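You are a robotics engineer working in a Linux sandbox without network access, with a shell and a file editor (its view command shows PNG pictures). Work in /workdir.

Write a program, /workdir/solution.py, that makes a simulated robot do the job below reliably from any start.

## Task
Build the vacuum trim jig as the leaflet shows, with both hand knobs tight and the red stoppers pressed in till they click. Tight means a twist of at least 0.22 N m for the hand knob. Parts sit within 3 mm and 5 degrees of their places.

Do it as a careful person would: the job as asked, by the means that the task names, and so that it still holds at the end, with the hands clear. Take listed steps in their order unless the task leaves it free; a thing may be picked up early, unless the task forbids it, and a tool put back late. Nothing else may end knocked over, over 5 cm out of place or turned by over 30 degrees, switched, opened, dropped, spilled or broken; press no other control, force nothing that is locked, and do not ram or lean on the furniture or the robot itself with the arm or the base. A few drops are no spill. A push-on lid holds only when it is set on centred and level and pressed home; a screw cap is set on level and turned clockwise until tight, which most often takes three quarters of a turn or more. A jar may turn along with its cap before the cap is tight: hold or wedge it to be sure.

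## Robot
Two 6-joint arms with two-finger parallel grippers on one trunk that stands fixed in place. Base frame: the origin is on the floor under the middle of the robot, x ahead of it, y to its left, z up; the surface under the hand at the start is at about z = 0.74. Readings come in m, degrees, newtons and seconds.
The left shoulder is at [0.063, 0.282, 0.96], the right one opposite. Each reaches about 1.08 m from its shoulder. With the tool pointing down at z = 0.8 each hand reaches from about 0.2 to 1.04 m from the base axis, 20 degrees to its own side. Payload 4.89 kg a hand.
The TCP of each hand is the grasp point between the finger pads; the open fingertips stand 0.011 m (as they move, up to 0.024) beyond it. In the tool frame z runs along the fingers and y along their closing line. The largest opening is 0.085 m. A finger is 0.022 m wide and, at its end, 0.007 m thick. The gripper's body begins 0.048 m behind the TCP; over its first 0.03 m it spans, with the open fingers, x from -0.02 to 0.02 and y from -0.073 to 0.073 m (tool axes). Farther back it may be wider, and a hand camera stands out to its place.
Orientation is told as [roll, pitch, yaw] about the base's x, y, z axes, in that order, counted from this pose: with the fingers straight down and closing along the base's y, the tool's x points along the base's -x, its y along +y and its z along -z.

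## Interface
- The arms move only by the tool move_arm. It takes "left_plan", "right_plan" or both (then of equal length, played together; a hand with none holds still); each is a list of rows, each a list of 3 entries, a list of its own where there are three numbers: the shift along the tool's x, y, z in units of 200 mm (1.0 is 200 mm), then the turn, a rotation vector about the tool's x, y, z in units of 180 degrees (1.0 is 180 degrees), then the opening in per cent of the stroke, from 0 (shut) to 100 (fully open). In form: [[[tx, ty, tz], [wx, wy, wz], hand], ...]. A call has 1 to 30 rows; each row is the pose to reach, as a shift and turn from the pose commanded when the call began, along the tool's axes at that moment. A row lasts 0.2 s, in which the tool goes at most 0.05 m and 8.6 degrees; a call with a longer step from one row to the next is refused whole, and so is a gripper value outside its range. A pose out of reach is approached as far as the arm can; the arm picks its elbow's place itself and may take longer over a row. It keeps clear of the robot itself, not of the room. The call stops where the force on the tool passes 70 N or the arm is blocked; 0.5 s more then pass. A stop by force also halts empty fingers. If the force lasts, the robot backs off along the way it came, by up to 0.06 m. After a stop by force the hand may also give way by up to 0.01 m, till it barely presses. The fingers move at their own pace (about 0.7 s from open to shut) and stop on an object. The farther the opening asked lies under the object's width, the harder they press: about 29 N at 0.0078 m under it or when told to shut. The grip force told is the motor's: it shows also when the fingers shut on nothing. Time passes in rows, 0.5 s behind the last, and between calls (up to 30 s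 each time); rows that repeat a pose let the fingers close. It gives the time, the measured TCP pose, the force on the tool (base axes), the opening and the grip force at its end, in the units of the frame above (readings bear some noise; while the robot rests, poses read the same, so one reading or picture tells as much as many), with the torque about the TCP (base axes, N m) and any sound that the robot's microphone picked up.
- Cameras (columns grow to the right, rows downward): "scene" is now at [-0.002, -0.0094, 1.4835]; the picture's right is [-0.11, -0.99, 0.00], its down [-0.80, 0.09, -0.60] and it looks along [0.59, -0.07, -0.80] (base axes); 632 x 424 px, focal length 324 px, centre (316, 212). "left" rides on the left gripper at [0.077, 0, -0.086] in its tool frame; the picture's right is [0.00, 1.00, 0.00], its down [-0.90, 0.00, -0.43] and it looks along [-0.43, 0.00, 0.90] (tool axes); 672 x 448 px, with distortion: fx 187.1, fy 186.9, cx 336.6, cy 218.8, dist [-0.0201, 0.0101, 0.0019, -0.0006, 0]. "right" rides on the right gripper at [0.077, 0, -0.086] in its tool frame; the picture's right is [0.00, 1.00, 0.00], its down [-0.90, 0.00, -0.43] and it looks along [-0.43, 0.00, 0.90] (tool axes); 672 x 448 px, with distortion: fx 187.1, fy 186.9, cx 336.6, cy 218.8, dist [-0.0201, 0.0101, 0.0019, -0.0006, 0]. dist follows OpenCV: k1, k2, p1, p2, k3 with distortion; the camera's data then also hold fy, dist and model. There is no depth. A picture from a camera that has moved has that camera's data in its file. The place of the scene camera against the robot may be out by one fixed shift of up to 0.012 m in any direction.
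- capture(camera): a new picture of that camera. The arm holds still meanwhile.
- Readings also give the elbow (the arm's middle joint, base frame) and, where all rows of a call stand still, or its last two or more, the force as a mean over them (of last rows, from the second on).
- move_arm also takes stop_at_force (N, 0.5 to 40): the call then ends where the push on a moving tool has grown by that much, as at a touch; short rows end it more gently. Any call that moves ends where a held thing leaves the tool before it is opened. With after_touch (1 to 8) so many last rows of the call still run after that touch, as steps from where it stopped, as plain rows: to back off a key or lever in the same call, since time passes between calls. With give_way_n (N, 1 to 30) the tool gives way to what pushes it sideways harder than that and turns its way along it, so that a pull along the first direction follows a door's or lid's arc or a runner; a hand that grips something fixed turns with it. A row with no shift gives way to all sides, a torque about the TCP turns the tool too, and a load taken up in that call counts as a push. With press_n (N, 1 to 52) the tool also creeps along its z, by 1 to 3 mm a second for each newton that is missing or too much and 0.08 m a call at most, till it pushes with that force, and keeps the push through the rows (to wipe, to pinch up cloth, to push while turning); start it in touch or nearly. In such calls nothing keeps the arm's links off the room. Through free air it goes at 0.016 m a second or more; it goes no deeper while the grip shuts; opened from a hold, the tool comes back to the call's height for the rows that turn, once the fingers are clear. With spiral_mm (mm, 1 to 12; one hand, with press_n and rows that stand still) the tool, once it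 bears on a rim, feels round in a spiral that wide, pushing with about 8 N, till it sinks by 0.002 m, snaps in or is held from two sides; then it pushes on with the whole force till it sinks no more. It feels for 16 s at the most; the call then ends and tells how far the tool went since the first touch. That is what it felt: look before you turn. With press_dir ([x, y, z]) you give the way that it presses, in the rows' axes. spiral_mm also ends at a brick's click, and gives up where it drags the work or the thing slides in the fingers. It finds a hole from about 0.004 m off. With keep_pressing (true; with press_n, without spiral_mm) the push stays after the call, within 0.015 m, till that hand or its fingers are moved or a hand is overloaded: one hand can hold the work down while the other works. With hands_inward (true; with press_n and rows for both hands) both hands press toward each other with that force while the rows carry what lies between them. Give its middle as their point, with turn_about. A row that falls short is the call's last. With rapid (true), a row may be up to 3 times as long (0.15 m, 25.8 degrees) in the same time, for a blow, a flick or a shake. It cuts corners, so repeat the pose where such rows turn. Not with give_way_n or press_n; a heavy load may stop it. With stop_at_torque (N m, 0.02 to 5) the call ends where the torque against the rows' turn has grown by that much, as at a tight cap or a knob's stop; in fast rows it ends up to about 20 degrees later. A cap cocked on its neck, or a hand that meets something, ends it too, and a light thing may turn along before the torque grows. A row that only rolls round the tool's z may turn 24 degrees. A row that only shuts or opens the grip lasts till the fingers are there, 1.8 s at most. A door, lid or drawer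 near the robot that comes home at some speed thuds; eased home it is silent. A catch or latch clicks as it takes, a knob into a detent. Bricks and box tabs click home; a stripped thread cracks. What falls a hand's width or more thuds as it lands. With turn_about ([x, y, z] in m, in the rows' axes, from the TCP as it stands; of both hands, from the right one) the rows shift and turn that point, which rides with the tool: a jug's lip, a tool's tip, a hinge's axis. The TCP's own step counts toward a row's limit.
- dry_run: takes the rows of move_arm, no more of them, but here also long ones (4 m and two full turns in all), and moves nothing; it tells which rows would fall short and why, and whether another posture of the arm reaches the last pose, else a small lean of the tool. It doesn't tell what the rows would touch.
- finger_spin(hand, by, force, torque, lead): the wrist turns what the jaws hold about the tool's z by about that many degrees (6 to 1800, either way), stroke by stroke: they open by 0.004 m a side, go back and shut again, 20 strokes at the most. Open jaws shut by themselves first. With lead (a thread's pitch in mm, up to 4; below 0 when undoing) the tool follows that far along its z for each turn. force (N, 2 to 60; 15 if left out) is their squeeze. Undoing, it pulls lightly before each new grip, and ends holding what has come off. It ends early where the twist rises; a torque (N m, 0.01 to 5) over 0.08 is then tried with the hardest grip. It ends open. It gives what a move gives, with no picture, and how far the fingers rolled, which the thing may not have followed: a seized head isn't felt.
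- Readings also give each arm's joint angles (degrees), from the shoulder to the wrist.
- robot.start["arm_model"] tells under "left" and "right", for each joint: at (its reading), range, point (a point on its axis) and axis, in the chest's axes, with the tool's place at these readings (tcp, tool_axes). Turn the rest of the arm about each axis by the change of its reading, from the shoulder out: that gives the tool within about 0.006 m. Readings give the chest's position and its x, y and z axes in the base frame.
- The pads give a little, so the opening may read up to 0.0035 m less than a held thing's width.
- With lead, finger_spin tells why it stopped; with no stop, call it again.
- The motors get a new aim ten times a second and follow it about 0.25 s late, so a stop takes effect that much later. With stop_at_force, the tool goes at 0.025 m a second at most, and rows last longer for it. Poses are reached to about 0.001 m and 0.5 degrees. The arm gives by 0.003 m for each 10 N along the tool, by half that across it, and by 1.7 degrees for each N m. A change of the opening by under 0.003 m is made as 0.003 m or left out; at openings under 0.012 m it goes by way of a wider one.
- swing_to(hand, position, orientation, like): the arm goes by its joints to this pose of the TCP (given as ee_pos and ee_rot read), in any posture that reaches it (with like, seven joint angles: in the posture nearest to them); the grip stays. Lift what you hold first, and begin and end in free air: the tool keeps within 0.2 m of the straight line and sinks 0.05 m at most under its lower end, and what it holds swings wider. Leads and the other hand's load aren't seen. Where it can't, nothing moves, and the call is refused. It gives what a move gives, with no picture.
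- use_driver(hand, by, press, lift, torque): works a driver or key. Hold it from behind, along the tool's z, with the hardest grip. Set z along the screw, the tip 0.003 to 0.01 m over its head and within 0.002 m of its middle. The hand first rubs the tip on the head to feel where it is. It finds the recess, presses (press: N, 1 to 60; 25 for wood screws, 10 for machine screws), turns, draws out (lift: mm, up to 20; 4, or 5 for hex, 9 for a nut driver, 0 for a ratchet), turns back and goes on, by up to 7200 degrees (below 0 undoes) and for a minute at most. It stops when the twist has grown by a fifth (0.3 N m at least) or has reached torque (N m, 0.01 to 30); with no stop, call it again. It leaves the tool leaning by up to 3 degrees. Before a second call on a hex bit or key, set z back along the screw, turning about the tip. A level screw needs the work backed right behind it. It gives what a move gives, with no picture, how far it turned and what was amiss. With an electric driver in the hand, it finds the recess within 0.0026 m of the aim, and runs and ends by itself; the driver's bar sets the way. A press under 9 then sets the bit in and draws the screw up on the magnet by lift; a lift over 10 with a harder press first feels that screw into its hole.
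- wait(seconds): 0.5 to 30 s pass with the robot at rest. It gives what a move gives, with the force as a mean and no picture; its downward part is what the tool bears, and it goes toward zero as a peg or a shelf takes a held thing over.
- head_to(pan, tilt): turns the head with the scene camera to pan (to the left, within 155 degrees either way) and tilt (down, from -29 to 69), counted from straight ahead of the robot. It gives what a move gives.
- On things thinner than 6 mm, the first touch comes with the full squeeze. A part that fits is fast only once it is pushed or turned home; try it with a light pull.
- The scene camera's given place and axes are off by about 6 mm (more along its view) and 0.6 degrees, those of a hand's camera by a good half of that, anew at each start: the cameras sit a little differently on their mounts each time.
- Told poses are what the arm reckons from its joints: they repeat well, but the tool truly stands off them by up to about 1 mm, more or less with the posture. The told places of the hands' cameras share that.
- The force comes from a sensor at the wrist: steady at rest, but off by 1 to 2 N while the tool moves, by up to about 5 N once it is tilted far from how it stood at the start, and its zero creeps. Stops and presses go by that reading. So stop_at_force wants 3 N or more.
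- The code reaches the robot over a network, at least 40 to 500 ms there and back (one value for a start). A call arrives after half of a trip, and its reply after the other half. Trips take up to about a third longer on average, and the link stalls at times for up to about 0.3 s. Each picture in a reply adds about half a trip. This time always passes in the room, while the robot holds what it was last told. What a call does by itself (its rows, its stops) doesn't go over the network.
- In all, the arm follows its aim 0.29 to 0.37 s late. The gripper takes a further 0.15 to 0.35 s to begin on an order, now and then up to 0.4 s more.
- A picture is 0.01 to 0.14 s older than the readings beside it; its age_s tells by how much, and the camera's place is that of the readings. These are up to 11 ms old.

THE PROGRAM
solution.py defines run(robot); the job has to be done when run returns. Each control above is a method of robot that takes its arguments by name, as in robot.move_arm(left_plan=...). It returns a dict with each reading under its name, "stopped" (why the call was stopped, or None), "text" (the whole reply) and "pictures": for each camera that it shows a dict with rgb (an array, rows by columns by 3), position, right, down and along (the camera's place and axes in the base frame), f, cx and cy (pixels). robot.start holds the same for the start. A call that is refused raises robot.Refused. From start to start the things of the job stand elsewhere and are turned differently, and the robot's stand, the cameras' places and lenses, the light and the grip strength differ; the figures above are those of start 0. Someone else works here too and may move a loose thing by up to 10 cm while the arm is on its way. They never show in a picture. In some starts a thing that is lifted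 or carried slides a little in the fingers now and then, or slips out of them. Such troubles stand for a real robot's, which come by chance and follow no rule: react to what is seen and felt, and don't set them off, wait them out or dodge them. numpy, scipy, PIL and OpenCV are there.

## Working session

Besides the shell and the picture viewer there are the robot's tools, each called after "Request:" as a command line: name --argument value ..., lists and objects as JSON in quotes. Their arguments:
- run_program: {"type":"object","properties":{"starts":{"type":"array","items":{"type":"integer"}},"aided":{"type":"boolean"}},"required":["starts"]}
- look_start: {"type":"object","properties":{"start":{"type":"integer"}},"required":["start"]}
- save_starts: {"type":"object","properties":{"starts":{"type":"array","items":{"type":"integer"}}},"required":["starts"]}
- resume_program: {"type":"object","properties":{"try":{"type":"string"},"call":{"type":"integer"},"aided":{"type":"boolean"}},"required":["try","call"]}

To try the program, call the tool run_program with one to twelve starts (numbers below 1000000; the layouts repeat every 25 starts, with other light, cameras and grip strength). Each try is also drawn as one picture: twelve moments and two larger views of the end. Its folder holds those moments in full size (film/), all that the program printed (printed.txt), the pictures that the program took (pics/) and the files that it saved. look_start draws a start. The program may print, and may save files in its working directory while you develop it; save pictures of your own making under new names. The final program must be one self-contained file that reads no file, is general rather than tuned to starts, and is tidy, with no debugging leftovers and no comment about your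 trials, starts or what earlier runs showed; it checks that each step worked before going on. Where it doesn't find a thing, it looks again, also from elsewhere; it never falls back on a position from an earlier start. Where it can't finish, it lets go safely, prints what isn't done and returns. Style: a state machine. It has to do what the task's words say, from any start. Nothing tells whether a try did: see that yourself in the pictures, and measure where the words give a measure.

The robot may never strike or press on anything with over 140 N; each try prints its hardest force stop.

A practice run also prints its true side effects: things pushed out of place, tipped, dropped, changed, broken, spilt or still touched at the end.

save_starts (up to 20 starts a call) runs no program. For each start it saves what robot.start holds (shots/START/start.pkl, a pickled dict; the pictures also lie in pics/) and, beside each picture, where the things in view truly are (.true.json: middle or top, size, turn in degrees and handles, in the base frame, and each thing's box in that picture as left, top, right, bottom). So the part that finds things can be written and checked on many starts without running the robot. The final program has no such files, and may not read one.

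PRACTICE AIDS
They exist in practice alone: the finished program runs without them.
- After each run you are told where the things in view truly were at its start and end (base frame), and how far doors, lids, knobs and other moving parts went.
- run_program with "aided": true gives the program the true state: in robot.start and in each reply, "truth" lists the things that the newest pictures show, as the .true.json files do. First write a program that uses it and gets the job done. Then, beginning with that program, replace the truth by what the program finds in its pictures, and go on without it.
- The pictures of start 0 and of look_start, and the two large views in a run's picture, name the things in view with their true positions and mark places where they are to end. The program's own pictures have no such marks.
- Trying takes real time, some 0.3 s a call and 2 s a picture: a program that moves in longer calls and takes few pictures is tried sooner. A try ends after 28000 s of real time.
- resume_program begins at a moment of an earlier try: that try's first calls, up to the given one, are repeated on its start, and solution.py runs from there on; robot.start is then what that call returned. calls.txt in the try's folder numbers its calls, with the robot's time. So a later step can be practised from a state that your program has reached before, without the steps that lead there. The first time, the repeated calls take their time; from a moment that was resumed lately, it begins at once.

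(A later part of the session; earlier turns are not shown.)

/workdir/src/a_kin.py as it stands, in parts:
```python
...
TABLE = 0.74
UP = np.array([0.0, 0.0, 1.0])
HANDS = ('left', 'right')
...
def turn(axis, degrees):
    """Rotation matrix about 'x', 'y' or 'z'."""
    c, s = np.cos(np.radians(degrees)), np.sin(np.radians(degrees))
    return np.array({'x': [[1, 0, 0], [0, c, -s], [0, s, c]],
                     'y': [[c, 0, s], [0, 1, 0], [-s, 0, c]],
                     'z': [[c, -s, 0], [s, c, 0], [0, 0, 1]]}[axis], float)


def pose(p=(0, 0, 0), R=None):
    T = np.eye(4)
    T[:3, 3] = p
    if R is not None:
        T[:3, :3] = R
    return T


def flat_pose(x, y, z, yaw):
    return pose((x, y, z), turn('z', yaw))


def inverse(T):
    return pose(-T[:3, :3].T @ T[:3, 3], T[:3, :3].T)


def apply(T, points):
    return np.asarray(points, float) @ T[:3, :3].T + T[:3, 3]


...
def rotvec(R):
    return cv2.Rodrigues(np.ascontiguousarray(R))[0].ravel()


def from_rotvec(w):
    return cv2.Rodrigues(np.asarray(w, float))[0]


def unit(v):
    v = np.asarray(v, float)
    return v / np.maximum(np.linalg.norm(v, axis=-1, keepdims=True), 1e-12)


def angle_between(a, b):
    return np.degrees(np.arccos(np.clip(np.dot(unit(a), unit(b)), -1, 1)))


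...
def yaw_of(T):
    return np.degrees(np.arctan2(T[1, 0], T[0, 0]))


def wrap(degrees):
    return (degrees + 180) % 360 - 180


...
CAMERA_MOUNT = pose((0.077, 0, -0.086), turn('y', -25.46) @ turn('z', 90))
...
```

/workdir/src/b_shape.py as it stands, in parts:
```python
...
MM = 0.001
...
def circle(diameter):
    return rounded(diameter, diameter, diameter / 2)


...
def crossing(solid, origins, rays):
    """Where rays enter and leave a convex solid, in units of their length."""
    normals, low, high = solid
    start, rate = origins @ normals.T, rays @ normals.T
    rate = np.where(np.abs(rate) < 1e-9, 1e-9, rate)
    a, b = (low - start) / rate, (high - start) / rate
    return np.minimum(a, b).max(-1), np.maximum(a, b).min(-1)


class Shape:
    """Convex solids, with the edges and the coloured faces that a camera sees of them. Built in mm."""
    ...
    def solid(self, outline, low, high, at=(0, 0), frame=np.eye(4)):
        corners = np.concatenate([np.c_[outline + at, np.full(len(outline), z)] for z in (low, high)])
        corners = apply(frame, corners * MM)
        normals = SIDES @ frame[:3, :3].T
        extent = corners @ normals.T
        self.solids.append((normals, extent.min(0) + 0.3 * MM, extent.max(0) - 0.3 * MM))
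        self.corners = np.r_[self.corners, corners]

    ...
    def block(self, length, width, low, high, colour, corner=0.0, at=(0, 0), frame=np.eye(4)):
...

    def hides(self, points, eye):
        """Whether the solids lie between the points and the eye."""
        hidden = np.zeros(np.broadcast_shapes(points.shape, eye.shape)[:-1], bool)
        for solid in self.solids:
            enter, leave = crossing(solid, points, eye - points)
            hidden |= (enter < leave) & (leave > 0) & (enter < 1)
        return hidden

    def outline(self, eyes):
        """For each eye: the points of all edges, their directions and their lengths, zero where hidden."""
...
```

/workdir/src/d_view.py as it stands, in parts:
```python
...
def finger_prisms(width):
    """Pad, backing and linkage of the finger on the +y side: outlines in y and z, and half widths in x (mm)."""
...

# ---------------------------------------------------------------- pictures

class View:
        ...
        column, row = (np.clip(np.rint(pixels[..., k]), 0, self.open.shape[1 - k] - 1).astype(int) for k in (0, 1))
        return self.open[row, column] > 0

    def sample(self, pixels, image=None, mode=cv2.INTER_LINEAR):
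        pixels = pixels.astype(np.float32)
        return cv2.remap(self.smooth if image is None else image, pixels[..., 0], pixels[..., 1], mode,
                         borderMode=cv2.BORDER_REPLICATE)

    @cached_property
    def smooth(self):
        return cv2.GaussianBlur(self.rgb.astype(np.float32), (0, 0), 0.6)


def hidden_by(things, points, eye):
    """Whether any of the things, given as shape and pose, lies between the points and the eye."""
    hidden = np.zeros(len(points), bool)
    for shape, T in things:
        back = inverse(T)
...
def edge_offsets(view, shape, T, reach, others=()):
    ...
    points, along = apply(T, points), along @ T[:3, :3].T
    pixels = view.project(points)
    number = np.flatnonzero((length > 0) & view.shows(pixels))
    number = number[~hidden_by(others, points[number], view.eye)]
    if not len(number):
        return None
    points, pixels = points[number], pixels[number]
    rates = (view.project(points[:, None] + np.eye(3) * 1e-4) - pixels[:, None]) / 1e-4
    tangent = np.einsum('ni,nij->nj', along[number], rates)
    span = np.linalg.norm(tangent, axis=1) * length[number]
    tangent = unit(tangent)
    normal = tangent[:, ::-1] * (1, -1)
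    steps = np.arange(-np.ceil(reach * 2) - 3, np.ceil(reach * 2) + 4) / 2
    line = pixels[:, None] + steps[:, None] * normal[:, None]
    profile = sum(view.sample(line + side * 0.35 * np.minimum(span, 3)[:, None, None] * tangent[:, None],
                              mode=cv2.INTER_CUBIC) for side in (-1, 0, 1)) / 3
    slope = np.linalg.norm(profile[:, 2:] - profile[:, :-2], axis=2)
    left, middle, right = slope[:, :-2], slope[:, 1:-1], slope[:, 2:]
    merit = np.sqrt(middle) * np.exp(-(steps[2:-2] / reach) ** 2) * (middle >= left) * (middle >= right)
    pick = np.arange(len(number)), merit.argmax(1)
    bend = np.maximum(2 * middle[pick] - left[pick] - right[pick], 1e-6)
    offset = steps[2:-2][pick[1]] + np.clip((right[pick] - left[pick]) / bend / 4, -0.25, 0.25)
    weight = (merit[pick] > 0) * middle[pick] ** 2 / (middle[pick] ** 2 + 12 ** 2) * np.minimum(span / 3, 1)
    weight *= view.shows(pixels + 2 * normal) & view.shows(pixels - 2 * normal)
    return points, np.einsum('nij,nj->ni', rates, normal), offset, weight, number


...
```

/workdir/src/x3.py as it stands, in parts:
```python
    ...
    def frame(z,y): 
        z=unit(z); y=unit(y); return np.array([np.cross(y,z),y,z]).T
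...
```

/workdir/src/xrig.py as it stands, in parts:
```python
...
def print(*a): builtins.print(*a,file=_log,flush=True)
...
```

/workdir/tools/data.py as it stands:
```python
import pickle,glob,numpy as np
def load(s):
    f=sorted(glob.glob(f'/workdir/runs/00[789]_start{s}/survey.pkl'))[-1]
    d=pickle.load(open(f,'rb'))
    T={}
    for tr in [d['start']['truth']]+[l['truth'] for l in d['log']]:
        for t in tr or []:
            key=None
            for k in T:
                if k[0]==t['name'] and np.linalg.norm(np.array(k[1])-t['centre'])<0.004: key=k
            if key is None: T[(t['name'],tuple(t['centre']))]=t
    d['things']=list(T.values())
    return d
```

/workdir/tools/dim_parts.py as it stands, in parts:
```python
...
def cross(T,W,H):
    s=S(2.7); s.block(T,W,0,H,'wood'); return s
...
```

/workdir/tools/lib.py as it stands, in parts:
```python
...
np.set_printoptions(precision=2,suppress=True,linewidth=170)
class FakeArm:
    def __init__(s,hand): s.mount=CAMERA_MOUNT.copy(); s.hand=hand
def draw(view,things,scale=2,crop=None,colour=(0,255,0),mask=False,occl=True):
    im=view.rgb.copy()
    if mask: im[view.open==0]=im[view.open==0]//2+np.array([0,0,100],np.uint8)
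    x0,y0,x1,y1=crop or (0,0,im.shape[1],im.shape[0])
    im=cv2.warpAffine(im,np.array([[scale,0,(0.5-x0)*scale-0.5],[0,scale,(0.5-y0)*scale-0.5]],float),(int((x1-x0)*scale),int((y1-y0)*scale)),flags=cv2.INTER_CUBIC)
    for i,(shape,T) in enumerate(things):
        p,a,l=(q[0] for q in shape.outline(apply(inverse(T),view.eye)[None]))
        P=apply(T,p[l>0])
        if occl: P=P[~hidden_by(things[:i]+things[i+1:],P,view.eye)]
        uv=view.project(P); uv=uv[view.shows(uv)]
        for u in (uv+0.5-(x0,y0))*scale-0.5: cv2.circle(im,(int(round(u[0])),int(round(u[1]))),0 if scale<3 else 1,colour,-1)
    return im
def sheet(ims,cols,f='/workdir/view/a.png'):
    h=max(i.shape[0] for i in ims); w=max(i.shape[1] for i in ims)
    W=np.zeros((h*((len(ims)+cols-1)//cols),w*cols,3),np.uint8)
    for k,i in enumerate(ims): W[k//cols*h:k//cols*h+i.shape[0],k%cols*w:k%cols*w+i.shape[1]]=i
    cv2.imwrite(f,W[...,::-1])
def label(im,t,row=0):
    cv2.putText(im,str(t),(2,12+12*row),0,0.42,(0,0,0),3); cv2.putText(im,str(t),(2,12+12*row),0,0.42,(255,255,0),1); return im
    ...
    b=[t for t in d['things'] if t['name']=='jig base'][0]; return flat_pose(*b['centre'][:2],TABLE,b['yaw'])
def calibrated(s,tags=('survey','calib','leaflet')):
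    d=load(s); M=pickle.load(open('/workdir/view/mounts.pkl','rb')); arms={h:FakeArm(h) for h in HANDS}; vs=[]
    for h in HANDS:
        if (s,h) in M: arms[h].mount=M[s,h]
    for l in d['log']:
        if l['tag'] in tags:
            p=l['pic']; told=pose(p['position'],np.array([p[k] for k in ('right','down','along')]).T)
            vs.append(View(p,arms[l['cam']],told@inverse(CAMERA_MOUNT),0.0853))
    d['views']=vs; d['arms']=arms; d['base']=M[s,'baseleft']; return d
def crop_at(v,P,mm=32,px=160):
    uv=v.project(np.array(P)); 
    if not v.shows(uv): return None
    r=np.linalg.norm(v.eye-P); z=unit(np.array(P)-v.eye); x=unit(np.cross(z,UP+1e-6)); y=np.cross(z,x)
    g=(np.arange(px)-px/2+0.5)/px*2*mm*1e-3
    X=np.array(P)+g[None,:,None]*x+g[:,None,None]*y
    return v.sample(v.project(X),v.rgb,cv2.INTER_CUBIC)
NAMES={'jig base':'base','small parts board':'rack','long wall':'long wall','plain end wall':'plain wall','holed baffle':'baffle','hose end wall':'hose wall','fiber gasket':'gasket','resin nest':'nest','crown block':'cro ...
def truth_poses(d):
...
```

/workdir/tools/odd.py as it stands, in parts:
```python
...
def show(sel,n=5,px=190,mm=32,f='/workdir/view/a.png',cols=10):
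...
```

```bash
cd /workdir; cat > tools/col1.py <<'E'
from lib import *
rec=pickle.load(open('/workdir/view/col.pkl','rb'))
white={}
for r in rec:
    if r[3]=='table': white.setdefault(r[:2],[]).append(r[5])
white={k:np.median(np.concatenate(v),0) for k,v in white.items()}
C={}
for r in rec:
    x=r[5]/white[r[:2]]; l=np.log(x+0.08)
    C.setdefault((r[4],r[3] if r[4] in('black','yellow','steel','brass') else ''),[]).append(np.c_[l[:,0]-l[:,1],l[:,1]-l[:,2],l.mean(1),r[6]])
ims=[]
for k,v in sorted(C.items()):
    v=np.concatenate(v); top=v[:,3]>0.7
    print(k,len(v),'top',*np.percentile(v[top,:3],[5,50,95],axis=0).T.round(2) if top.any() else '','side',*(np.percentile(v[~top,:3],[5,50,95],axis=0).T.round(2) if (~top).any() else ''))
    im=np.zeros((460,250,3),np.uint8)
    for m,ch in ((top,1),(~top,0)):
        for off,(a,ra) in ((0,(1,(-.4,1.6))),(230,(2,(-2,1)))):
            h=np.histogram2d(v[m,a],v[m,0],(230,250),(ra,(-.6,1.4)))[0]; im[off:off+230,:,ch]=np.clip(np.log1p(h)*255/np.log1p(h.max()+1e-9),0,255)[::-1]
    im[:,75,2]=255; im[184,:,2]=255; im[230+77,:,2]=255; im[:,-1]=99
    ims.append(label(im,k))
sheet(ims,7)
E
python tools/col1.py
```

```text
('black', 'knob') 556 top [0.   0.02 0.15] [-0.02 -0.    0.13] [-0.66 -0.26 -0.07] side [0.12 0.24 0.34] [0.12 0.3  0.45] [-1.63 -1.28 -0.74]
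('black', 'nest') 8195 top [-0.01  0.01  0.03] [-0.06 -0.03  0.01] [-0.78 -0.42 -0.02] side [-0.02  0.    0.03] [-0.06 -0.03  0.01] [-1.35 -0.96 -0.55]
('board', '') 24185 top [0.2  0.25 0.29] [0.23 0.33 0.39] [-0.19  0.06  0.2 ] side [-0.02  0.22  0.29] [-0.05  0.31  0.44] [-1.08 -0.78 -0.  ]
('brass', 'bushing') 14300 top [-0.02  0.19  0.27] [0.09 0.72 0.98] [-0.55  0.03  0.63] side [0.08 0.21 0.46] [0.17 0.68 1.2 ] [-1.12 -0.68 -0.21]
('brass', 'hose wall') 2277 top [0.07 0.23 0.37] [0.29 0.79 1.26] [-0.96 -0.34  0.44] side [0.1  0.25 0.4 ] [0.23 0.8  1.32] [-1.15 -0.62 -0.06]
('brass', 'knob') 35 top side [0.25 0.27 0.32] [0.28 0.34 0.39] [-1.2  -0.88 -0.59]
('brown', '') 29301 top [0.16 0.36 0.44] [0.08 0.27 0.42] [-0.33  0.01  0.3 ] side [0.2  0.39 0.53] [0.1  0.29 0.64] [-1.22 -0.76 -0.36]
('green', '') 9373 top [-0.49 -0.43 -0.32] [0.21 0.28 0.31] [-0.23 -0.02  0.1 ] side [-0.43 -0.3  -0.05] [0.11 0.23 0.35] [-0.98 -0.65 -0.29]
('red', '') 3472 top [0.52 0.82 1.06] [-0.    0.05  0.13] [-0.44 -0.13  0.13] side [0.24 0.81 1.1 ] [-0.    0.08  0.34] [-1.25 -0.79 -0.37]
('steel', 'ball') 11044 top [-0.01  0.02  0.13] [-0.01  0.03  0.14] [-0.42  0.01  0.38] side [-0.02  0.02  0.25] [-0.01  0.03  0.31] [-0.72 -0.35  0.15]
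('steel', 'dowel') 10737 top [-0.05  0.    0.07] [-0.06 -0.    0.07] [-0.05  0.4   0.77] side [-0.03  0.01  0.15] [-0.02  0.01  0.16] [-0.48 -0.23 -0.  ]
('steel', 'ring') 16365 top [-0.05  0.    0.05] [-0.07 -0.    0.05] [-0.03  0.48  0.8 ] side [-0.02  0.02  0.3 ] [-0.02  0.03  0.44] [-0.65 -0.31  0.16]
('table', '') 172373 top [-0.02 -0.01  0.12] [-0.03 -0.01  0.16] [-0.47  0.08  0.29] side
('wood', '') 65598 top [0.09 0.18 0.22] [0.25 0.32 0.39] [0.04 0.3  0.47] side [0.07 0.22 0.28] [0.08 0.36 0.45] [-0.83 -0.39 -0.  ]
('yellow', 'base') 19103 top [-0.03  0.09  0.13] [0.43 0.72 0.9 ] [-0.18  0.35  0.49] side
('yellow', 'crown') 8888 top [0.01 0.14 0.18] [0.41 0.63 0.74] [-0.15  0.28  0.41] side [0.07 0.19 0.24] [0.16 0.66 0.88] [-0.9  -0.58 -0.18]
```

View /workdir/view/a.png

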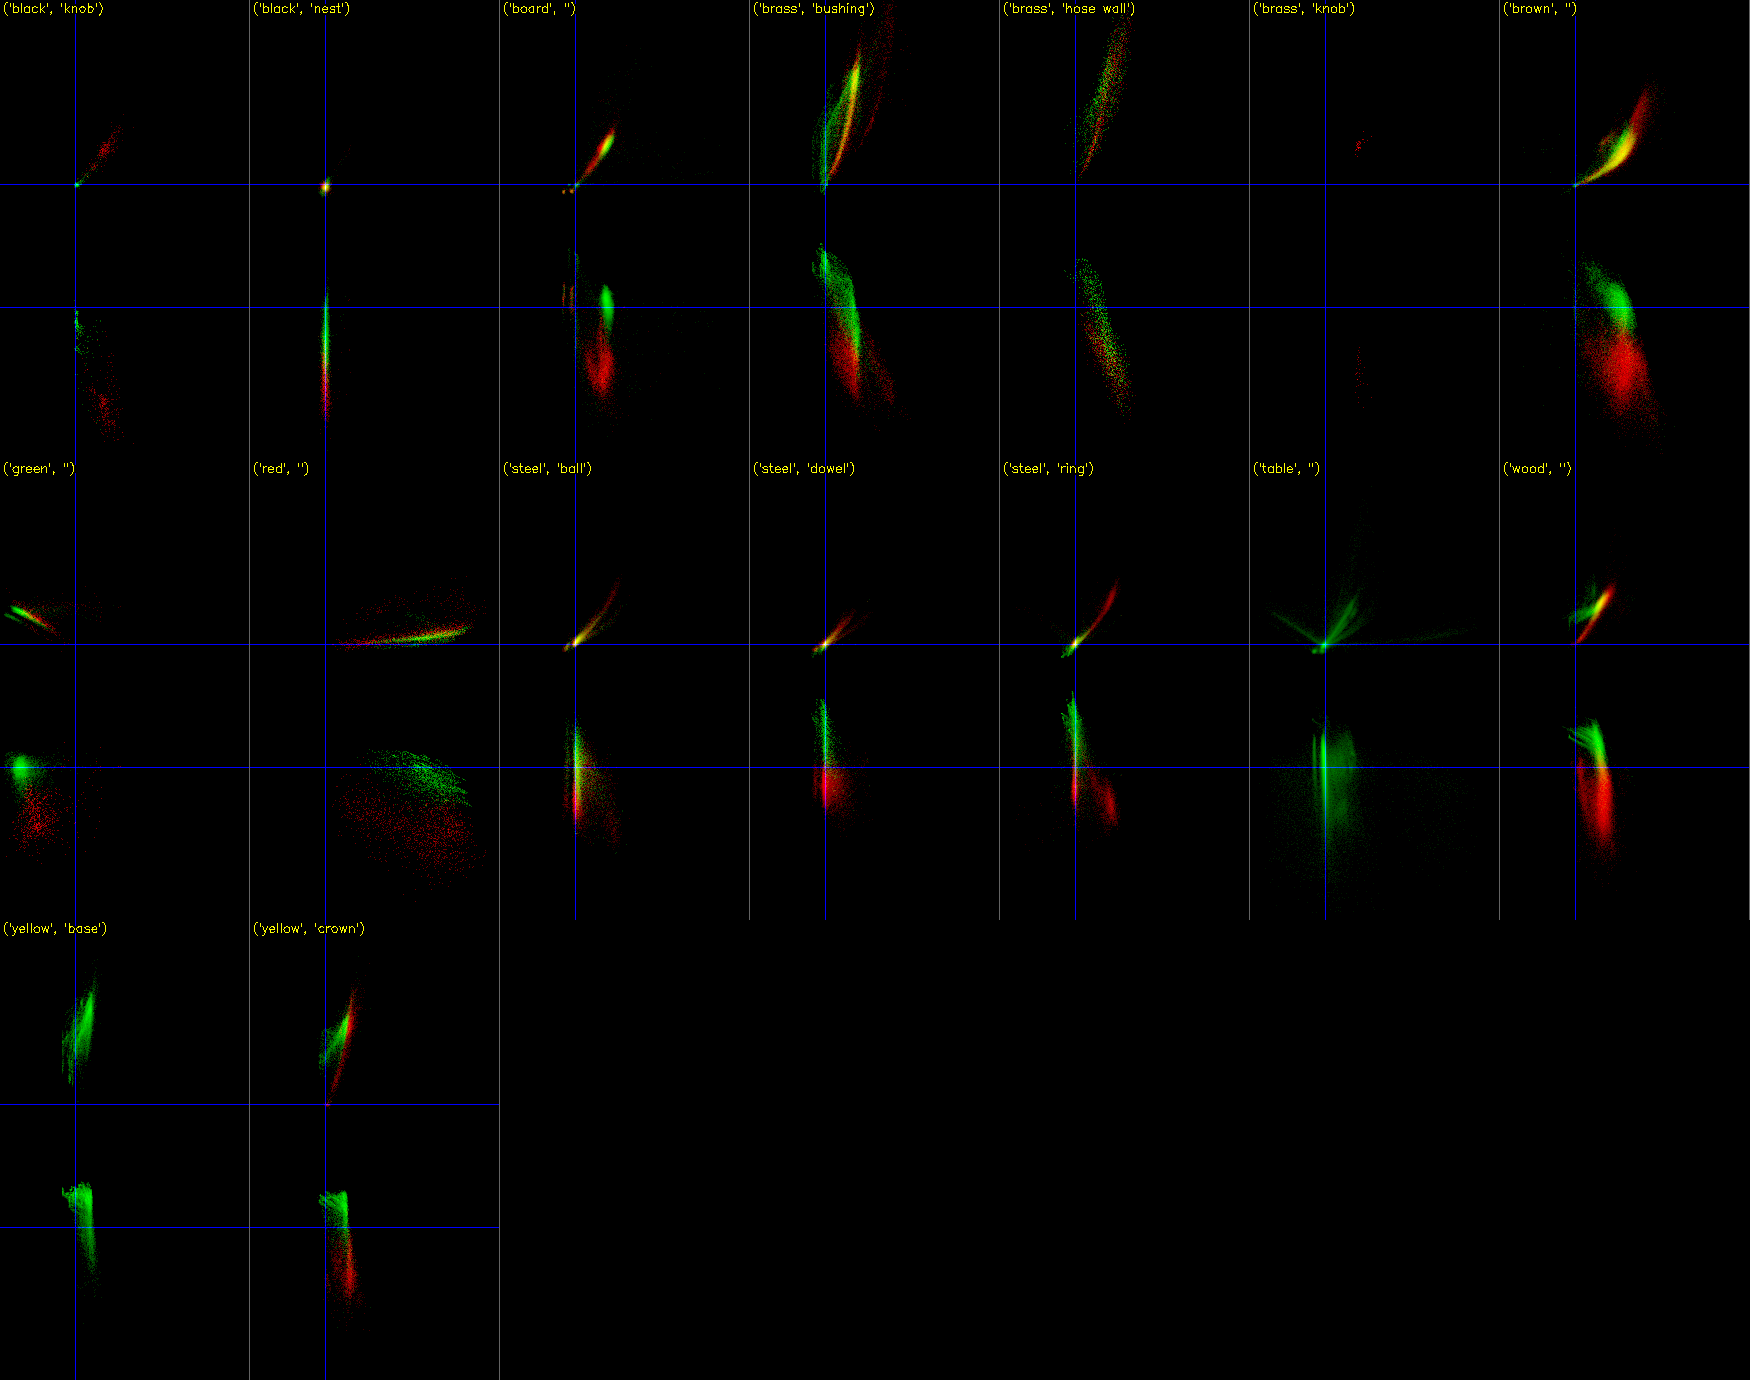

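```bash
cd /workdir; python - <<'E'
import re
s=open('src/d_view.py').read()
head=s[:s.index('# ---------------------------------------------------------------- pictures')]
open('src/d_hand.py','w').write(head.rstrip()+'\n')
b=open('src/b_shape.py').read()
b=b.replace('''    def hides(self, points, eye):''','''    @cached_property
    def middle(self):
        return (self.corners.min(0) + self.corners.max(0)) / 2

    @cached_property
    def radius(self):
        return np.linalg.norm(self.corners - self.middle, axis=1).max()

    def hides(self, points, eye):''')
b=b.replace('''    start, rate = origins @ normals.T, rays @ normals.T
    rate = np.where(np.abs(rate) < 1e-9, 1e-9, rate)
    a, b = (low - start) / rate, (high - start) / rate
    return np.minimum(a, b).max(-1), np.maximum(a, b).min(-1)
''','''    origins, rays = (np.asarray(v, np.float32) for v in np.broadcast_arrays(origins, rays))
    start, rate = (normals @ v.reshape(-1, 3).T for v in (origins, rays))
    rate[rate == 0] = 1e-9
    a, b = (low - start) / rate, (high - start) / rate
    return np.minimum(a, b).max(0).reshape(rays.shape[:-1]), np.maximum(a, b).min(0).reshape(rays.shape[:-1])
''')
b=b.replace('''        extent = corners @ normals.T
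        self.solids.append((normals, extent.min(0) + 0.3 * MM, extent.max(0) - 0.3 * MM))
''','''        extent = normals @ corners.T
        bounds = extent.min(1, keepdims=True) + 0.3 * MM, extent.max(1, keepdims=True) - 0.3 * MM
        self.solids.append([np.float32(a) for a in (normals, *bounds)])
''')
b+='''
    def showing(self, eyes):
        """For each eye: the area that each face point shows to it."""
        points, eyes = self.faces[:, :3], eyes[:, None]
        facing = np.maximum((unit(eyes - points) * self.faces[:, 3:6]).sum(-1), 0)
        return facing * self.faces[:, 6] * self.colours.astype(bool) * ~self.hides(points, eyes)
'''
open('src/b_shape.py','w').write(b)
E
rm src/d_view.py
cat > src/e_view.py <<'E'


# ---------------------------------------------------------------- pictures

HUES = {'red': (-20, 17, 0.35), 'brown': (17, 51, 0.2), 'board': (42, 63, 0.22), 'wood': (48, 92, 0.17),
        'brass': (66, 110, 0.35), 'yellow': (68, 110, 0.38), 'green': (125, 175, 0.22)}


def ramp(value, low, high):
    return np.clip((value - low) / (high - low), 0, 1)


def likeness(colour, rgb):
    """How well pixels, scaled so that the bench is 1, agree with a material's colour: from 0 to 1."""
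    red, green, blue = np.moveaxis(np.log(np.maximum(rgb, 0) + 0.08), -1, 0)
    light, depth = (red + green + blue) / 3, np.hypot(red - green, green - blue)
    if colour == 'black':
        return ramp(light, 0, -0.5) * ramp(depth + 0.25 * np.minimum(light, 0), 0.2, 0.08)
    if colour == 'steel':
        return ramp(depth + 0.15 * np.minimum(light, 0), 0.36, 0.16) * ramp(light, -1.2, -0.7)
    if colour == 'white':
        return ramp(light, 0.1, 0.35)
    hue = np.degrees(np.arctan2(green - blue, red - green))
    low, high, least = HUES[colour]
    least = least * (1 - 0.55 * ramp(light, 0.3, 0.6))
    return ramp(hue, low - 4, low + 4) * ramp(hue, high + 4, high - 4) * ramp(depth, 0.7 * least, 1.3 * least)


def edge_field(image, scale):
    """Edge strength from 0 to 1 as a vector at twice the edge normal's angle, in two channels."""
    dx, dy = (cv2.Sobel(image, cv2.CV_32F, *order, scale=1 / 8) for order in ((1, 0), (0, 1)))
    xx, yy, xy = (dx * dx).sum(-1), (dy * dy).sum(-1), (dx * dy).sum(-1)
    return np.dstack([xx - yy, 2 * xy]) / (xx + yy + scale ** 2)[..., None]


def doubled(along):
    """The edge field that edges with these directions in the picture would give."""
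    x, y = np.moveaxis(unit(along), -1, 0)
    return np.stack([y * y - x * x, -2 * x * y], -1)


class Camera:
    """What stays the same from picture to picture: a camera's place on its hand and its colour of the bench."""

    def __init__(self):
        self.mount = CAMERA_MOUNT.copy()
        self.white = np.full(3, 128, np.float32)

    def balance(self, views, points):
        """Takes the commonest colour at these points of the bench as neutral."""
        samples = []
        for view in views:
            pixels = view.project(points)
            samples.append(view.sample(pixels[None])[0][view.shows(pixels)] * self.white)
        samples = np.concatenate(samples) + 1
        samples = samples[samples[:, 1] > 0.5 * np.median(samples[:, 1])]
        tints = np.diff(np.log(samples), axis=1)
        tint = np.zeros(2)
        for width in (0.25, 0.2, 0.15, 0.1, 0.07, 0.05, 0.05):
            near = np.linalg.norm(tints - tint, axis=1) < width
            tint = np.median(tints[near], axis=0) if near.any() else tint
        self.white = np.float32(np.median(samples[near] if near.any() else samples, axis=0))


class View:
    """One picture, and where it was taken from."""

    def __init__(self, picture, camera, width=None):
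        self.rgb, self.camera = picture['rgb'], camera
        told = pose(picture['position'], np.array([picture[k] for k in ('right', 'down', 'along')]).T)
        told[:3, :3] = from_rotvec(rotvec(told[:3, :3]))
        self.tool = told @ inverse(CAMERA_MOUNT)
        self.focal = np.array([picture['f'], picture.get('fy', picture['f'])])
        self.centre = np.array([picture['cx'], picture['cy']])
        self.distortion = picture.get('dist', np.zeros(5))
        self.width = width
        self.mask_fingers()

    @property
    def place(self):
        return self.tool @ self.camera.mount

    @property
    def eye(self):
        return self.place[:3, 3]

    @cached_property
    def smooth(self):
        return cv2.GaussianBlur(self.rgb.astype(np.float32), (0, 0), 0.6)

    def mask_fingers(self):
        hidden = np.zeros(self.rgb.shape[:2], np.uint8)
        for corners in [] if self.width is None else finger_hulls(self.width):
            local = apply(inverse(self.camera.mount), corners)
            pixels = local[:, :2] / np.maximum(local[:, 2:], 0.004) * self.focal + self.centre
            cv2.fillConvexPoly(hidden, cv2.convexHull(np.rint(pixels).astype(np.int32)), 1)
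        self.open = np.pad(cv2.dilate(hidden, np.ones((5, 5), np.uint8))[3:-3, 3:-3] == 0, 3)

    def project(self, points):
        local = apply(inverse(self.place), points)
        depth = np.maximum(local[..., 2], 0.2 * np.hypot(local[..., 0], local[..., 1]) + 1e-6)
        x, y = local[..., 0] / depth, local[..., 1] / depth
        k1, k2, p1, p2, _ = self.distortion
        r = x * x + y * y
        gain = 1 + r * (k1 + k2 * r)
        bent = np.stack([x * gain + 2 * p1 * x * y + p2 * (r + 2 * x * x),
                         y * gain + 2 * p2 * x * y + p1 * (r + 2 * y * y)], -1)
        return bent * self.focal + self.centre

    def shows(self, pixels):
        column, row = (np.clip(np.rint(pixels[..., k]), 0, self.open.shape[1 - k] - 1).astype(int) for k in (0, 1))
        return self.open[row, column]

    def sees(self, points, others=()):
        seen = self.shows(self.project(points))
        seen[seen] = ~hidden_by(others, points[seen], self.eye)
        return seen

    def sample(self, pixels, mode=cv2.INTER_LINEAR):
        return cv2.remap(self.smooth, np.float32(pixels), None, mode,
                         borderMode=cv2.BORDER_REPLICATE) / self.camera.white


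class Thing:
    """A part or a piece of the bench's furniture, and where it is."""

    def __init__(self, kind, T):
        self.kind, self.shape, self.pose = kind, SHAPES[kind], T

    @property
    def middle(self):
        return apply(self.pose, self.shape.middle)

    @property
    def corners(self):
        return apply(self.pose, self.shape.corners)


def hidden_by(things, points, eye):
    """Whether any of the things lies between the points and the eye."""
    hidden = np.zeros(len(points), bool)
    sights = unit(points - eye)
    for thing in things:
        towards = thing.middle - eye
        near = np.flatnonzero((sights @ towards) ** 2 > towards @ towards - thing.shape.radius ** 2)
        if len(near):
            back = inverse(thing.pose)
            hidden[near] |= thing.shape.hides(apply(back, points[near]), apply(back, eye))
    return hidden


# ---------------------------------------------------------------- fitting shapes to pictures

def edge_offsets(view, thing, reach, others=()):
    """Looks across each visible edge of a thing, by reach pixels, for the edge in the picture.

    Gives a row for each edge point: the point, how its offset grows as it moves (pixels per m),
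    the offset, how clear the edge is there, and the length that the point stands for.
    """
    T = thing.pose
    points, along, length = (a[0] for a in thing.shape.outline(apply(inverse(T), view.eye)[None]))
    points, along = apply(T, points), along @ T[:3, :3].T
    seen = length > 0
    seen[seen] = view.sees(points[seen], others)
    if not seen.any():
        return np.zeros((0, 9))
    points, along, length = points[seen], along[seen], length[seen]
    pixels = view.project(points)
    rates = (view.project(points[:, None] + np.eye(3) * 1e-4) - pixels[:, None]) / 1e-4
    tangent = np.einsum('ni,nij->nj', along, rates)
    span = np.minimum(np.linalg.norm(tangent, axis=1) * length / 3, 1.5)
    tangent = unit(tangent)
    normal = tangent[:, ::-1] * (1, -1)
    span *= view.shows(pixels + 2 * normal) & view.shows(pixels - 2 * normal)
    steps = np.arange(-np.ceil(reach * 2) - 3, np.ceil(reach * 2) + 4) / 2
    line = pixels[:, None] + steps[:, None] * normal[:, None]
    before, after = (view.sample(line + side * tangent[:, None], cv2.INTER_CUBIC) for side in (-0.6, 0.6))
    profile = (before + after) / 2
    slope = np.linalg.norm(profile[:, 2:] - profile[:, :-2], axis=2)
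    skew = np.linalg.norm(after - before, axis=2)[:, 2:-2] / 1.2
    left, middle, right = slope[:, :-2], slope[:, 1:-1], slope[:, 2:]
    clear = np.maximum(middle ** 2 - 1.5 * skew ** 2, 0) / (middle ** 2 + 0.05 ** 2)
    clear *= (middle >= left) & (middle >= right)
    pick = np.arange(len(points)), (clear * middle ** 0.3 * np.exp(-(steps[2:-2] / reach) ** 2)).argmax(1)
    bend = np.maximum(2 * middle[pick] - left[pick] - right[pick], 1e-6)
    offset = steps[2:-2][pick[1]] + np.clip((right[pick] - left[pick]) / bend / 4, -0.25, 0.25)
    return np.c_[points, np.einsum('nij,nj->ni', rates, normal), offset, clear[pick], span]


def levers(rows, about):
    """How the offsets of edge points grow with a shift and a turn about a point."""
    return np.c_[rows[:, 3:6], np.cross(rows[:, :3] - about, rows[:, 3:6])]


def robust_step(J, rows, reach, prior, pull=0):
    """Least squares that lets go of stray edges; prior and pull draw the answer to where it is expected."""
    offset, step = rows[:, 6], np.zeros(J.shape[1])
    for _ in range(4):
        weight = rows[:, 7] * rows[:, 8] / (1 + ((offset - J @ step) / (0.35 * reach)) ** 2) ** 2
        step = np.linalg.solve(J.T @ (J * weight[:, None]) + prior, J.T @ (weight * offset) + pull)
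    return step


def twisted(T, twist, about):
    R = from_rotvec(twist[3:])
    return pose(R @ (T[:3, 3] - about) + about + twist[:3], R @ T[:3, :3])


def spread(shift, degrees):
    """Expected errors of a pose along and about three axes."""
    return np.r_[np.broadcast_to(shift, 3), np.radians(np.broadcast_to(degrees, 3))]


FLAT = spread((0.02, 0.02, 1e-5), (0.001, 0.001, 10))
FREE = spread(0.01, 20)
WIDE, NEAR = (7, 5, 3.5, 2.5, 1.8, 1.4), (3.5, 2.5, 1.8, 1.4, 1.4)


def refine(views, group, errors, reaches, others=(), axes=np.eye(3)):
    """Moves a group of things as one body till their edges lie on those in the pictures."""
    turned = np.kron(np.eye(2), axes)
    prior, total = turned @ np.diag(errors ** -2.0) @ turned.T, np.zeros(6)
    for reach in reaches:
        about = group[0].middle
        rows = np.concatenate([edge_offsets(view, thing, reach, [t for t in (*group, *others) if t is not thing])
                               for view in views for thing in group])
        step = robust_step(levers(rows, about), rows, reach, prior, -prior @ total)
        total += step
        for thing in group:
            thing.pose = twisted(thing.pose, step, about)


def calibrate(views, things, reaches):
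    """Finds where the cameras truly sit on the hands, together with things that lie flat on the bench."""
    cameras = list(dict.fromkeys(view.camera for view in views))
    prior = np.diag(np.concatenate([FLAT] * len(things) + [spread(0.006, 0.3)] * len(cameras)) ** -2.0)
    for reach in reaches:
        blocks, jacobians = [], []
        for view in views:
            for k, thing in enumerate(things):
                rows = edge_offsets(view, thing, reach, [t for t in things if t is not thing])
                J = np.zeros((len(rows), len(things) + len(cameras), 6))
                J[:, k] = levers(rows, thing.middle)
                J[:, len(things) + cameras.index(view.camera)] = (
                    -levers(rows, view.eye) @ np.kron(np.eye(2), view.place[:3, :3]))
                blocks.append(rows)
                jacobians.append(J.reshape(len(rows), len(prior)))
        steps = robust_step(np.concatenate(jacobians), np.concatenate(blocks), reach, prior).reshape(-1, 6)
        for thing, step in zip(things, steps):
            thing.pose = twisted(thing.pose, step, thing.middle)
        for camera, step in zip(cameras, steps[len(things):]):
            camera.mount = camera.mount @ pose(step[:3], from_rotvec(step[3:]))
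    for view in views:
        view.mask_fingers()


class Rating:
    """How well pictures bear out a thing at its pose: the shares of its edges and its colour that they show."""

    def __init__(self, views, thing, others=()):
        found = self.length = agreed = self.area = 0.0
        shape = thing.shape
        for view in views:
            rows = edge_offsets(view, thing, 1.4, others)
            found += (rows[:, 7] * rows[:, 8] * np.exp(-(rows[:, 6] / 1.0) ** 2)).sum()
            self.length += rows[:, 8].sum()
            points = apply(thing.pose, shape.faces[:, :3])
            area = shape.showing(apply(inverse(thing.pose), view.eye)[None])[0]
            area[area > 0] *= view.sees(points[area > 0], others)
            area *= (view.focal[0] / np.linalg.norm(points - view.eye, axis=1) / 3) ** 2
            for colour in set(shape.colours[area > 0]):
                mine = (shape.colours == colour) & (area > 0)
                agreed += area[mine] @ likeness(colour, view.sample(view.project(points[mine])[None])[0])
            self.area += area.sum()
        self.edges = found / max(self.length, 1)
        self.colour = agreed / max(self.area, 1)
E
cat > src/f_find.py <<'E'


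# ---------------------------------------------------------------- finding large parts

def grid(frame, xs, ys, z):
    return apply(frame, np.stack([*np.meshgrid(xs, ys), np.full((len(ys), len(xs)), z)], -1))


class Region:
    """A rectangle of the bench, in the frame of a pose on its top."""

    def __init__(self, frame, x_range, y_range):
        self.frame, self.x_range, self.y_range = frame, x_range, y_range

    def points(self, pitch, z=0.0):
        return grid(self.frame, np.arange(*self.x_range, pitch), np.arange(*self.y_range, pitch), z)


def peaks(score, count, apart):
    """Rows and columns of the highest local maxima."""
    top = (score == ndimage.maximum_filter(score, 2 * apart + 1)) & (score > 0)
    return np.argwhere(top)[np.argsort(-score[top])[:count]]


def flat_candidates(views, kind, rest, level, region, count):
    """Poses where a part's face at a level over the bench shows alike in all views; rest is how it lies."""
    pitch, shape = 0.003, SHAPES[kind]
    edges, faces = apply(rest, shape.edges[:, :3]), apply(rest, shape.faces[:, :3])
    on_edge = np.abs(edges[:, 2] - level) < MM
    on_face = (np.abs(faces[:, 2] - level) < MM) & (shape.faces[:, 3:6] @ rest[2, :3] > 0.9) & shape.colours.astype(bool)
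    names, counts = np.unique(shape.colours[on_face], return_counts=True)
    colour = names[counts.argmax()]
    on_face &= shape.colours == colour
    points = region.points(pitch, level)
    field, weights = np.zeros(points.shape, np.float32), np.zeros(points.shape[:2], np.float32)
    for view in views:
        steep = unit(view.eye - points)[..., 2]
        pixels = view.project(points)
        weight = view.shows(pixels) * ramp(steep, 0.3, 1) ** 2
        image = view.sample(pixels)
        field += weight[..., None] * np.dstack([edge_field(image, 0.08), likeness(colour, image) - 0.7])
        weights += weight
    field /= weights[..., None] + 0.02
    half = int(np.linalg.norm(edges[on_edge, :2], axis=1).max() / pitch) + 3
    field = np.pad(field, ((half, half), (half, half), (0, 0)))
    best, best_yaw = np.full(weights.shape, -np.inf), np.zeros(weights.shape)
    for yaw in np.arange(0, 180, min(75 / half, 5)):
        R = turn('z', yaw)
        template = np.zeros((2 * half + 1, 2 * half + 1, 3), np.float32)
        column, row = np.rint((edges[on_edge] @ R.T)[:, :2] / pitch + half).astype(int).T
        along = (shape.edges[on_edge, 3:6] @ (R @ rest[:3, :3]).T)[:, :2]
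        share = shape.edges[on_edge, 6:] / shape.edges[on_edge, 6].sum()
        np.add.at(template[..., :2], (row, column), doubled(along) * share)
        column, row = np.rint((faces[on_face] @ R.T)[:, :2] / pitch + half).astype(int).T
        np.add.at(template[..., 2], (row, column), 0.7 / on_face.sum())
        score = cv2.matchTemplate(field, cv2.GaussianBlur(template, (0, 0), 0.6), cv2.TM_CCORR)
        best_yaw[score > best] = yaw
        best = np.maximum(best, score)
    return [pose(points[row, column] - level * UP, region.frame[:3, :3] @ turn('z', best_yaw[row, column])) @ rest
            for row, column in peaks(best, count, 6)]
E
python - <<'E'
s=open('/workdir/src/d_hand.py').read()
s=s[:s.index('PALM =')]+'''def prism(outline, half, offset=0.0):
    """Corners of a prism over an outline in the tool's y and z, from sizes in mm."""
    return np.concatenate([np.c_[np.full(len(outline), offset + x), outline] for x in (-half, half)]) * MM


def finger_hulls(width):
    """The convex pieces of both fingers and the palm, in the tool's frame."""
    hulls = [prism(np.array(outline) * (side, 1), half) for outline, half in finger_prisms(width) for side in (-1, 1)]
    return hulls + [np.r_[prism([(-19, -47), (19, -47)], 12), prism([(-38, -75), (38, -75), (38, -97), (-38, -97)], 19)]]
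'''
open('/workdir/src/d_hand.py','w').write(s)
s=open('/workdir/tools/lib.py').read()
s=s.replace('''class FakeArm:
    def __init__(s,hand): s.mount=CAMERA_MOUNT.copy(); s.hand=hand
''','')
s=s.replace("for i,(shape,T) in enumerate(things):","for i,(shape,T) in enumerate([(t.shape,t.pose) for t in things]):")
a=s.index('def calibrated'); b=s.index('def crop_at')
s=s[:a]+'''def calibrated(s,tags=('survey','calib')):
    d=load(s); M=pickle.load(open('/workdir/view/mounts.pkl','rb')); cams={h:Camera() for h in HANDS}; vs=[]
    for h in HANDS:
        if (s,h) in M: cams[h].mount=M[s,h]
    vs=[View(l['pic'],cams[l['cam']],0.0853) for l in d['log'] if l['tag'] in tags]
    d['views']=vs; d['cams']=cams; d['base']=M[s,'baseleft']; d['bench']=d['base']@flat_pose(0,0,0,180*(s==3))
    for c in cams.values():
        if any(v.camera is c for v in vs): c.balance([v for v in vs if v.camera is c],Region(d['bench'],(-.45,.45),(-.26,.2)).points(0.02).reshape(-1,3))
    return d
'''+s[b:]
s=s.replace("return v.sample(v.project(X),v.rgb,cv2.INTER_CUBIC)","return cv2.remap(v.rgb,np.float32(v.project(X)),None,cv2.INTER_CUBIC)")
s+='''
def truth_err(d,th):
    best=None
    for t in d['things']:
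        if NAMES.get(t['name'])==th.kind:
            e=(th.middle-t['centre'])*1e3
            if best is None or np.linalg.norm(e)<best[0]: best=(np.linalg.norm(e),wrap(yaw_of(th.pose)-t['yaw']),angle_between(th.pose[:3,2],UP)-t['tilt'])
    return best or (999,0,0)
'''
open('/workdir/tools/lib.py','w').write(s)
E
cat > tools/t_base.py <<'E'
from lib import *
ims=[]
for s in range(25):
    d=load(s); t0=time.time(); cam=Camera(); v=View(d['log'][0]['pic'],cam)
    zone=Region(pose((0,0,TABLE)),(0.25,1.15),(-0.6,0.85))
    cam.balance([v],zone.points(0.02).reshape(-1,3))
    out=[]
    for T in flat_candidates([v],'base',np.eye(4),0.025,zone,3):
        for flip in (0,180):
            th=Thing('base',T@flat_pose(0,0,0,flip)); refine([v],[th],FLAT,NEAR); r=Rating([v],th); out.append((r.edges+r.colour,r.edges,r.colour,th))
    out.sort(key=lambda o:-o[0])
    print(s,cam.white.round(),'%.1fs'%(time.time()-t0),*['| %.2f %.2f err %.0f %.1f'%(*o[1:3],*truth_err(d,o[3])[:2]) for o in out[:3]])
E
python tools/t_base.py
```

```text
0 [156. 157. 154.] 2.2s | 0.58 0.99 err 19 0.4 | 0.55 0.96 err 20 179.9 | 0.32 0.70 err 122 179.5
1 [136. 134. 132.] 2.2s | 0.61 0.85 err 10 -0.4 | 0.60 0.83 err 10 179.5 | 0.26 0.32 err 144 176.9
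2 [152. 146. 133.] 2.1s | 0.68 0.96 err 2 0.7 | 0.67 0.92 err 2 -179.3 | 0.33 0.80 err 106 -174.8
3 [137. 130. 122.] 2.1s | 0.72 0.98 err 16 0.2 | 0.70 0.93 err 16 -179.8 | 0.36 0.62 err 105 -3.2
4 [151. 148. 138.] 2.2s | 0.74 0.96 err 7 0.1 | 0.68 0.92 err 7 -179.8 | 0.44 0.85 err 44 -179.6
5 [131. 121. 107.] 2.2s | 0.67 0.97 err 17 0.2 | 0.65 0.93 err 17 -179.8 | 0.32 0.67 err 136 -179.8
6 [145. 132. 118.] 2.1s | 0.79 0.97 err 8 0.4 | 0.77 0.93 err 8 -179.7 | 0.38 0.69 err 141 -176.3
7 [140. 136. 132.] 2.1s | 0.70 0.95 err 21 0.1 | 0.68 0.91 err 21 -179.9 | 0.36 0.67 err 151 -179.8
8 [118. 116. 114.] 2.0s | 0.62 0.99 err 18 -0.5 | 0.59 0.96 err 18 179.5 | 0.39 0.70 err 125 179.6
9 [126. 126. 124.] 2.0s | 0.68 0.98 err 5 -0.1 | 0.65 0.94 err 5 180.0 | 0.33 0.70 err 136 176.6
10 [136. 131. 126.] 2.1s | 0.52 0.99 err 14 0.3 | 0.50 0.95 err 14 -179.6 | 0.26 0.83 err 61 -179.9
11 [138. 136. 133.] 2.2s | 0.74 0.98 err 14 0.9 | 0.68 0.94 err 14 -179.1 | 0.30 0.85 err 67 -179.5
12 [122. 117. 107.] 2.3s | 0.73 0.98 err 14 -0.1 | 0.72 0.95 err 14 179.9 | 0.31 0.84 err 63 175.5
13 [134. 122. 107.] 2.3s | 0.63 0.96 err 7 -0.4 | 0.62 0.92 err 7 179.6 | 0.30 0.72 err 129 179.8
14 [152. 154. 151.] 2.4s | 0.60 0.98 err 4 0.1 | 0.57 0.95 err 4 -179.9 | 0.41 0.82 err 35 -0.1
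15 [114. 106.  98.] 2.5s | 0.68 1.00 err 26 0.5 | 0.67 0.96 err 27 -179.8 | 0.38 0.70 err 123 180.0
16 [122. 126. 127.] 2.5s | 0.67 0.97 err 8 0.7 | 0.67 0.94 err 8 -179.1 | 0.41 0.73 err 135 -179.9
17 [157. 149. 141.] 2.5s | 0.60 0.99 err 9 0.1 | 0.59 0.93 err 9 -179.9 | 0.34 0.69 err 146 -178.8
18 [136. 130. 123.] 2.5s | 0.66 0.99 err 29 -0.2 | 0.66 0.95 err 29 179.9 | 0.28 0.84 err 46 176.8
19 [167. 166. 161.] 2.5s | 0.63 0.98 err 12 0.3 | 0.60 0.95 err 12 -179.6 | 0.46 0.81 err 27 0.2
20 [119. 116. 114.] 2.5s | 0.52 0.92 err 10 0.0 | 0.49 0.89 err 10 -179.9 | 0.32 0.59 err 137 0.1
21 [149. 154. 151.] 2.6s | 0.68 0.99 err 8 0.2 | 0.68 0.96 err 9 -179.8 | 0.43 0.77 err 124 -179.6
22 [193. 191. 192.] 2.6s | 0.61 0.93 err 11 0.6 | 0.58 0.88 err 12 -179.4 | 0.30 0.67 err 129 -178.8
23 [127. 123. 116.] 2.7s | 0.73 0.98 err 2 0.8 | 0.72 0.95 err 2 -179.2 | 0.34 0.67 err 137 -179.4
24 [134. 132. 124.] 2.6s | 0.68 0.97 err 13 -0.2 | 0.66 0.94 err 13 179.7 | 0.34 0.67 err 127 179.0
```

```bash
cd /workdir; python - <<'E'
import sys; sys.path.insert(0,'tools')
from lib import *
ims=[]
for s in (1,6,12):
    d=calibrated(s,('survey','calib','leaflet')); t=[t for t in d['things'] if 'leaflet' in t['name']][0]
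    T=flat_pose(*t['centre'][:2],TABLE,t['yaw']); print(t, apply(inverse(d['base']),t['centre']), wrap(t['yaw']-yaw_of(d['base'])))
    sh=Shape(6.0); sh.block(420,297,-3,0,'white',at=(0,148.5),frame=pose((0,-0.0965,0.002),turn('x',62)))
    SHAPES['leaflet']=sh; th=Thing('leaflet',T)
    v=[v for v in d['views']]; v=max(v,key=lambda v:v.shows(v.project(th.corners)).sum()+0.1*v.shows(v.project(apply(T,sh.edges[:,:3]))).mean())
    ims.append(draw(v,[th],1.0,colour=(255,0,255)))
for s in (1,5,12):
    d=calibrated(s); T=[T for k,T in truth_poses(d) if k=='gasket'][0]
    v=min(d['views'],key=lambda v:np.linalg.norm(v.eye-T[:3,3]))
    X=grid(T,np.arange(-112,112,1/3)*MM,-np.arange(-75,75,1/3)*MM,0)
    im=cv2.remap(v.rgb,np.float32(v.project(X)),None,cv2.INTER_CUBIC)
    for x in range(-110,111,10):
        for y in range(-70,71,10): cv2.circle(im,((x+112)*3,(75-y)*3),1+(x%50==0 and y%50==0),(0,0,255),-1)
    ims.append(im)
    print([t for t in d['things'] if 'rest' in t['name']],T[:3,3],yaw_of(T))
sheet(ims,3)
E
```

```text
{'name': 'leaflet', 'centre': [0.839, 0.573, 0.873], 'size': [0.42, 0.193, 0.265], 'yaw': -96.0, 'tilt': 0, 'foot_top_z': [0.74, 1.005]} [-0.02  0.29  0.13] -5.987045370645433
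{'name': 'leaflet', 'centre': [0.984, -0.236, 0.873], 'size': [0.42, 0.193, 0.265], 'yaw': -131.0, 'tilt': 0, 'foot_top_z': [0.74, 1.005]} [0.07 0.31 0.13] 4.008138342814931
{'name': 'leaflet', 'centre': [1.107, -0.086, 0.873], 'size': [0.42, 0.193, 0.265], 'yaw': -141.0, 'tilt': 0, 'foot_top_z': [0.74, 1.005]} [-0.12  0.29  0.13] -6.001084637578799
[{'name': 'gasket rest', 'centre': [0.486, 0.981, 0.747], 'size': [0.12, 0.1, 0.014], 'yaw': -112.0, 'tilt': 0, 'foot_top_z': [0.74, 0.754]}] [0.49 0.98 0.75] -22.0
[] [1.1  0.47 0.75] -46.0
[] [1.1  0.32 0.75] -21.0
```

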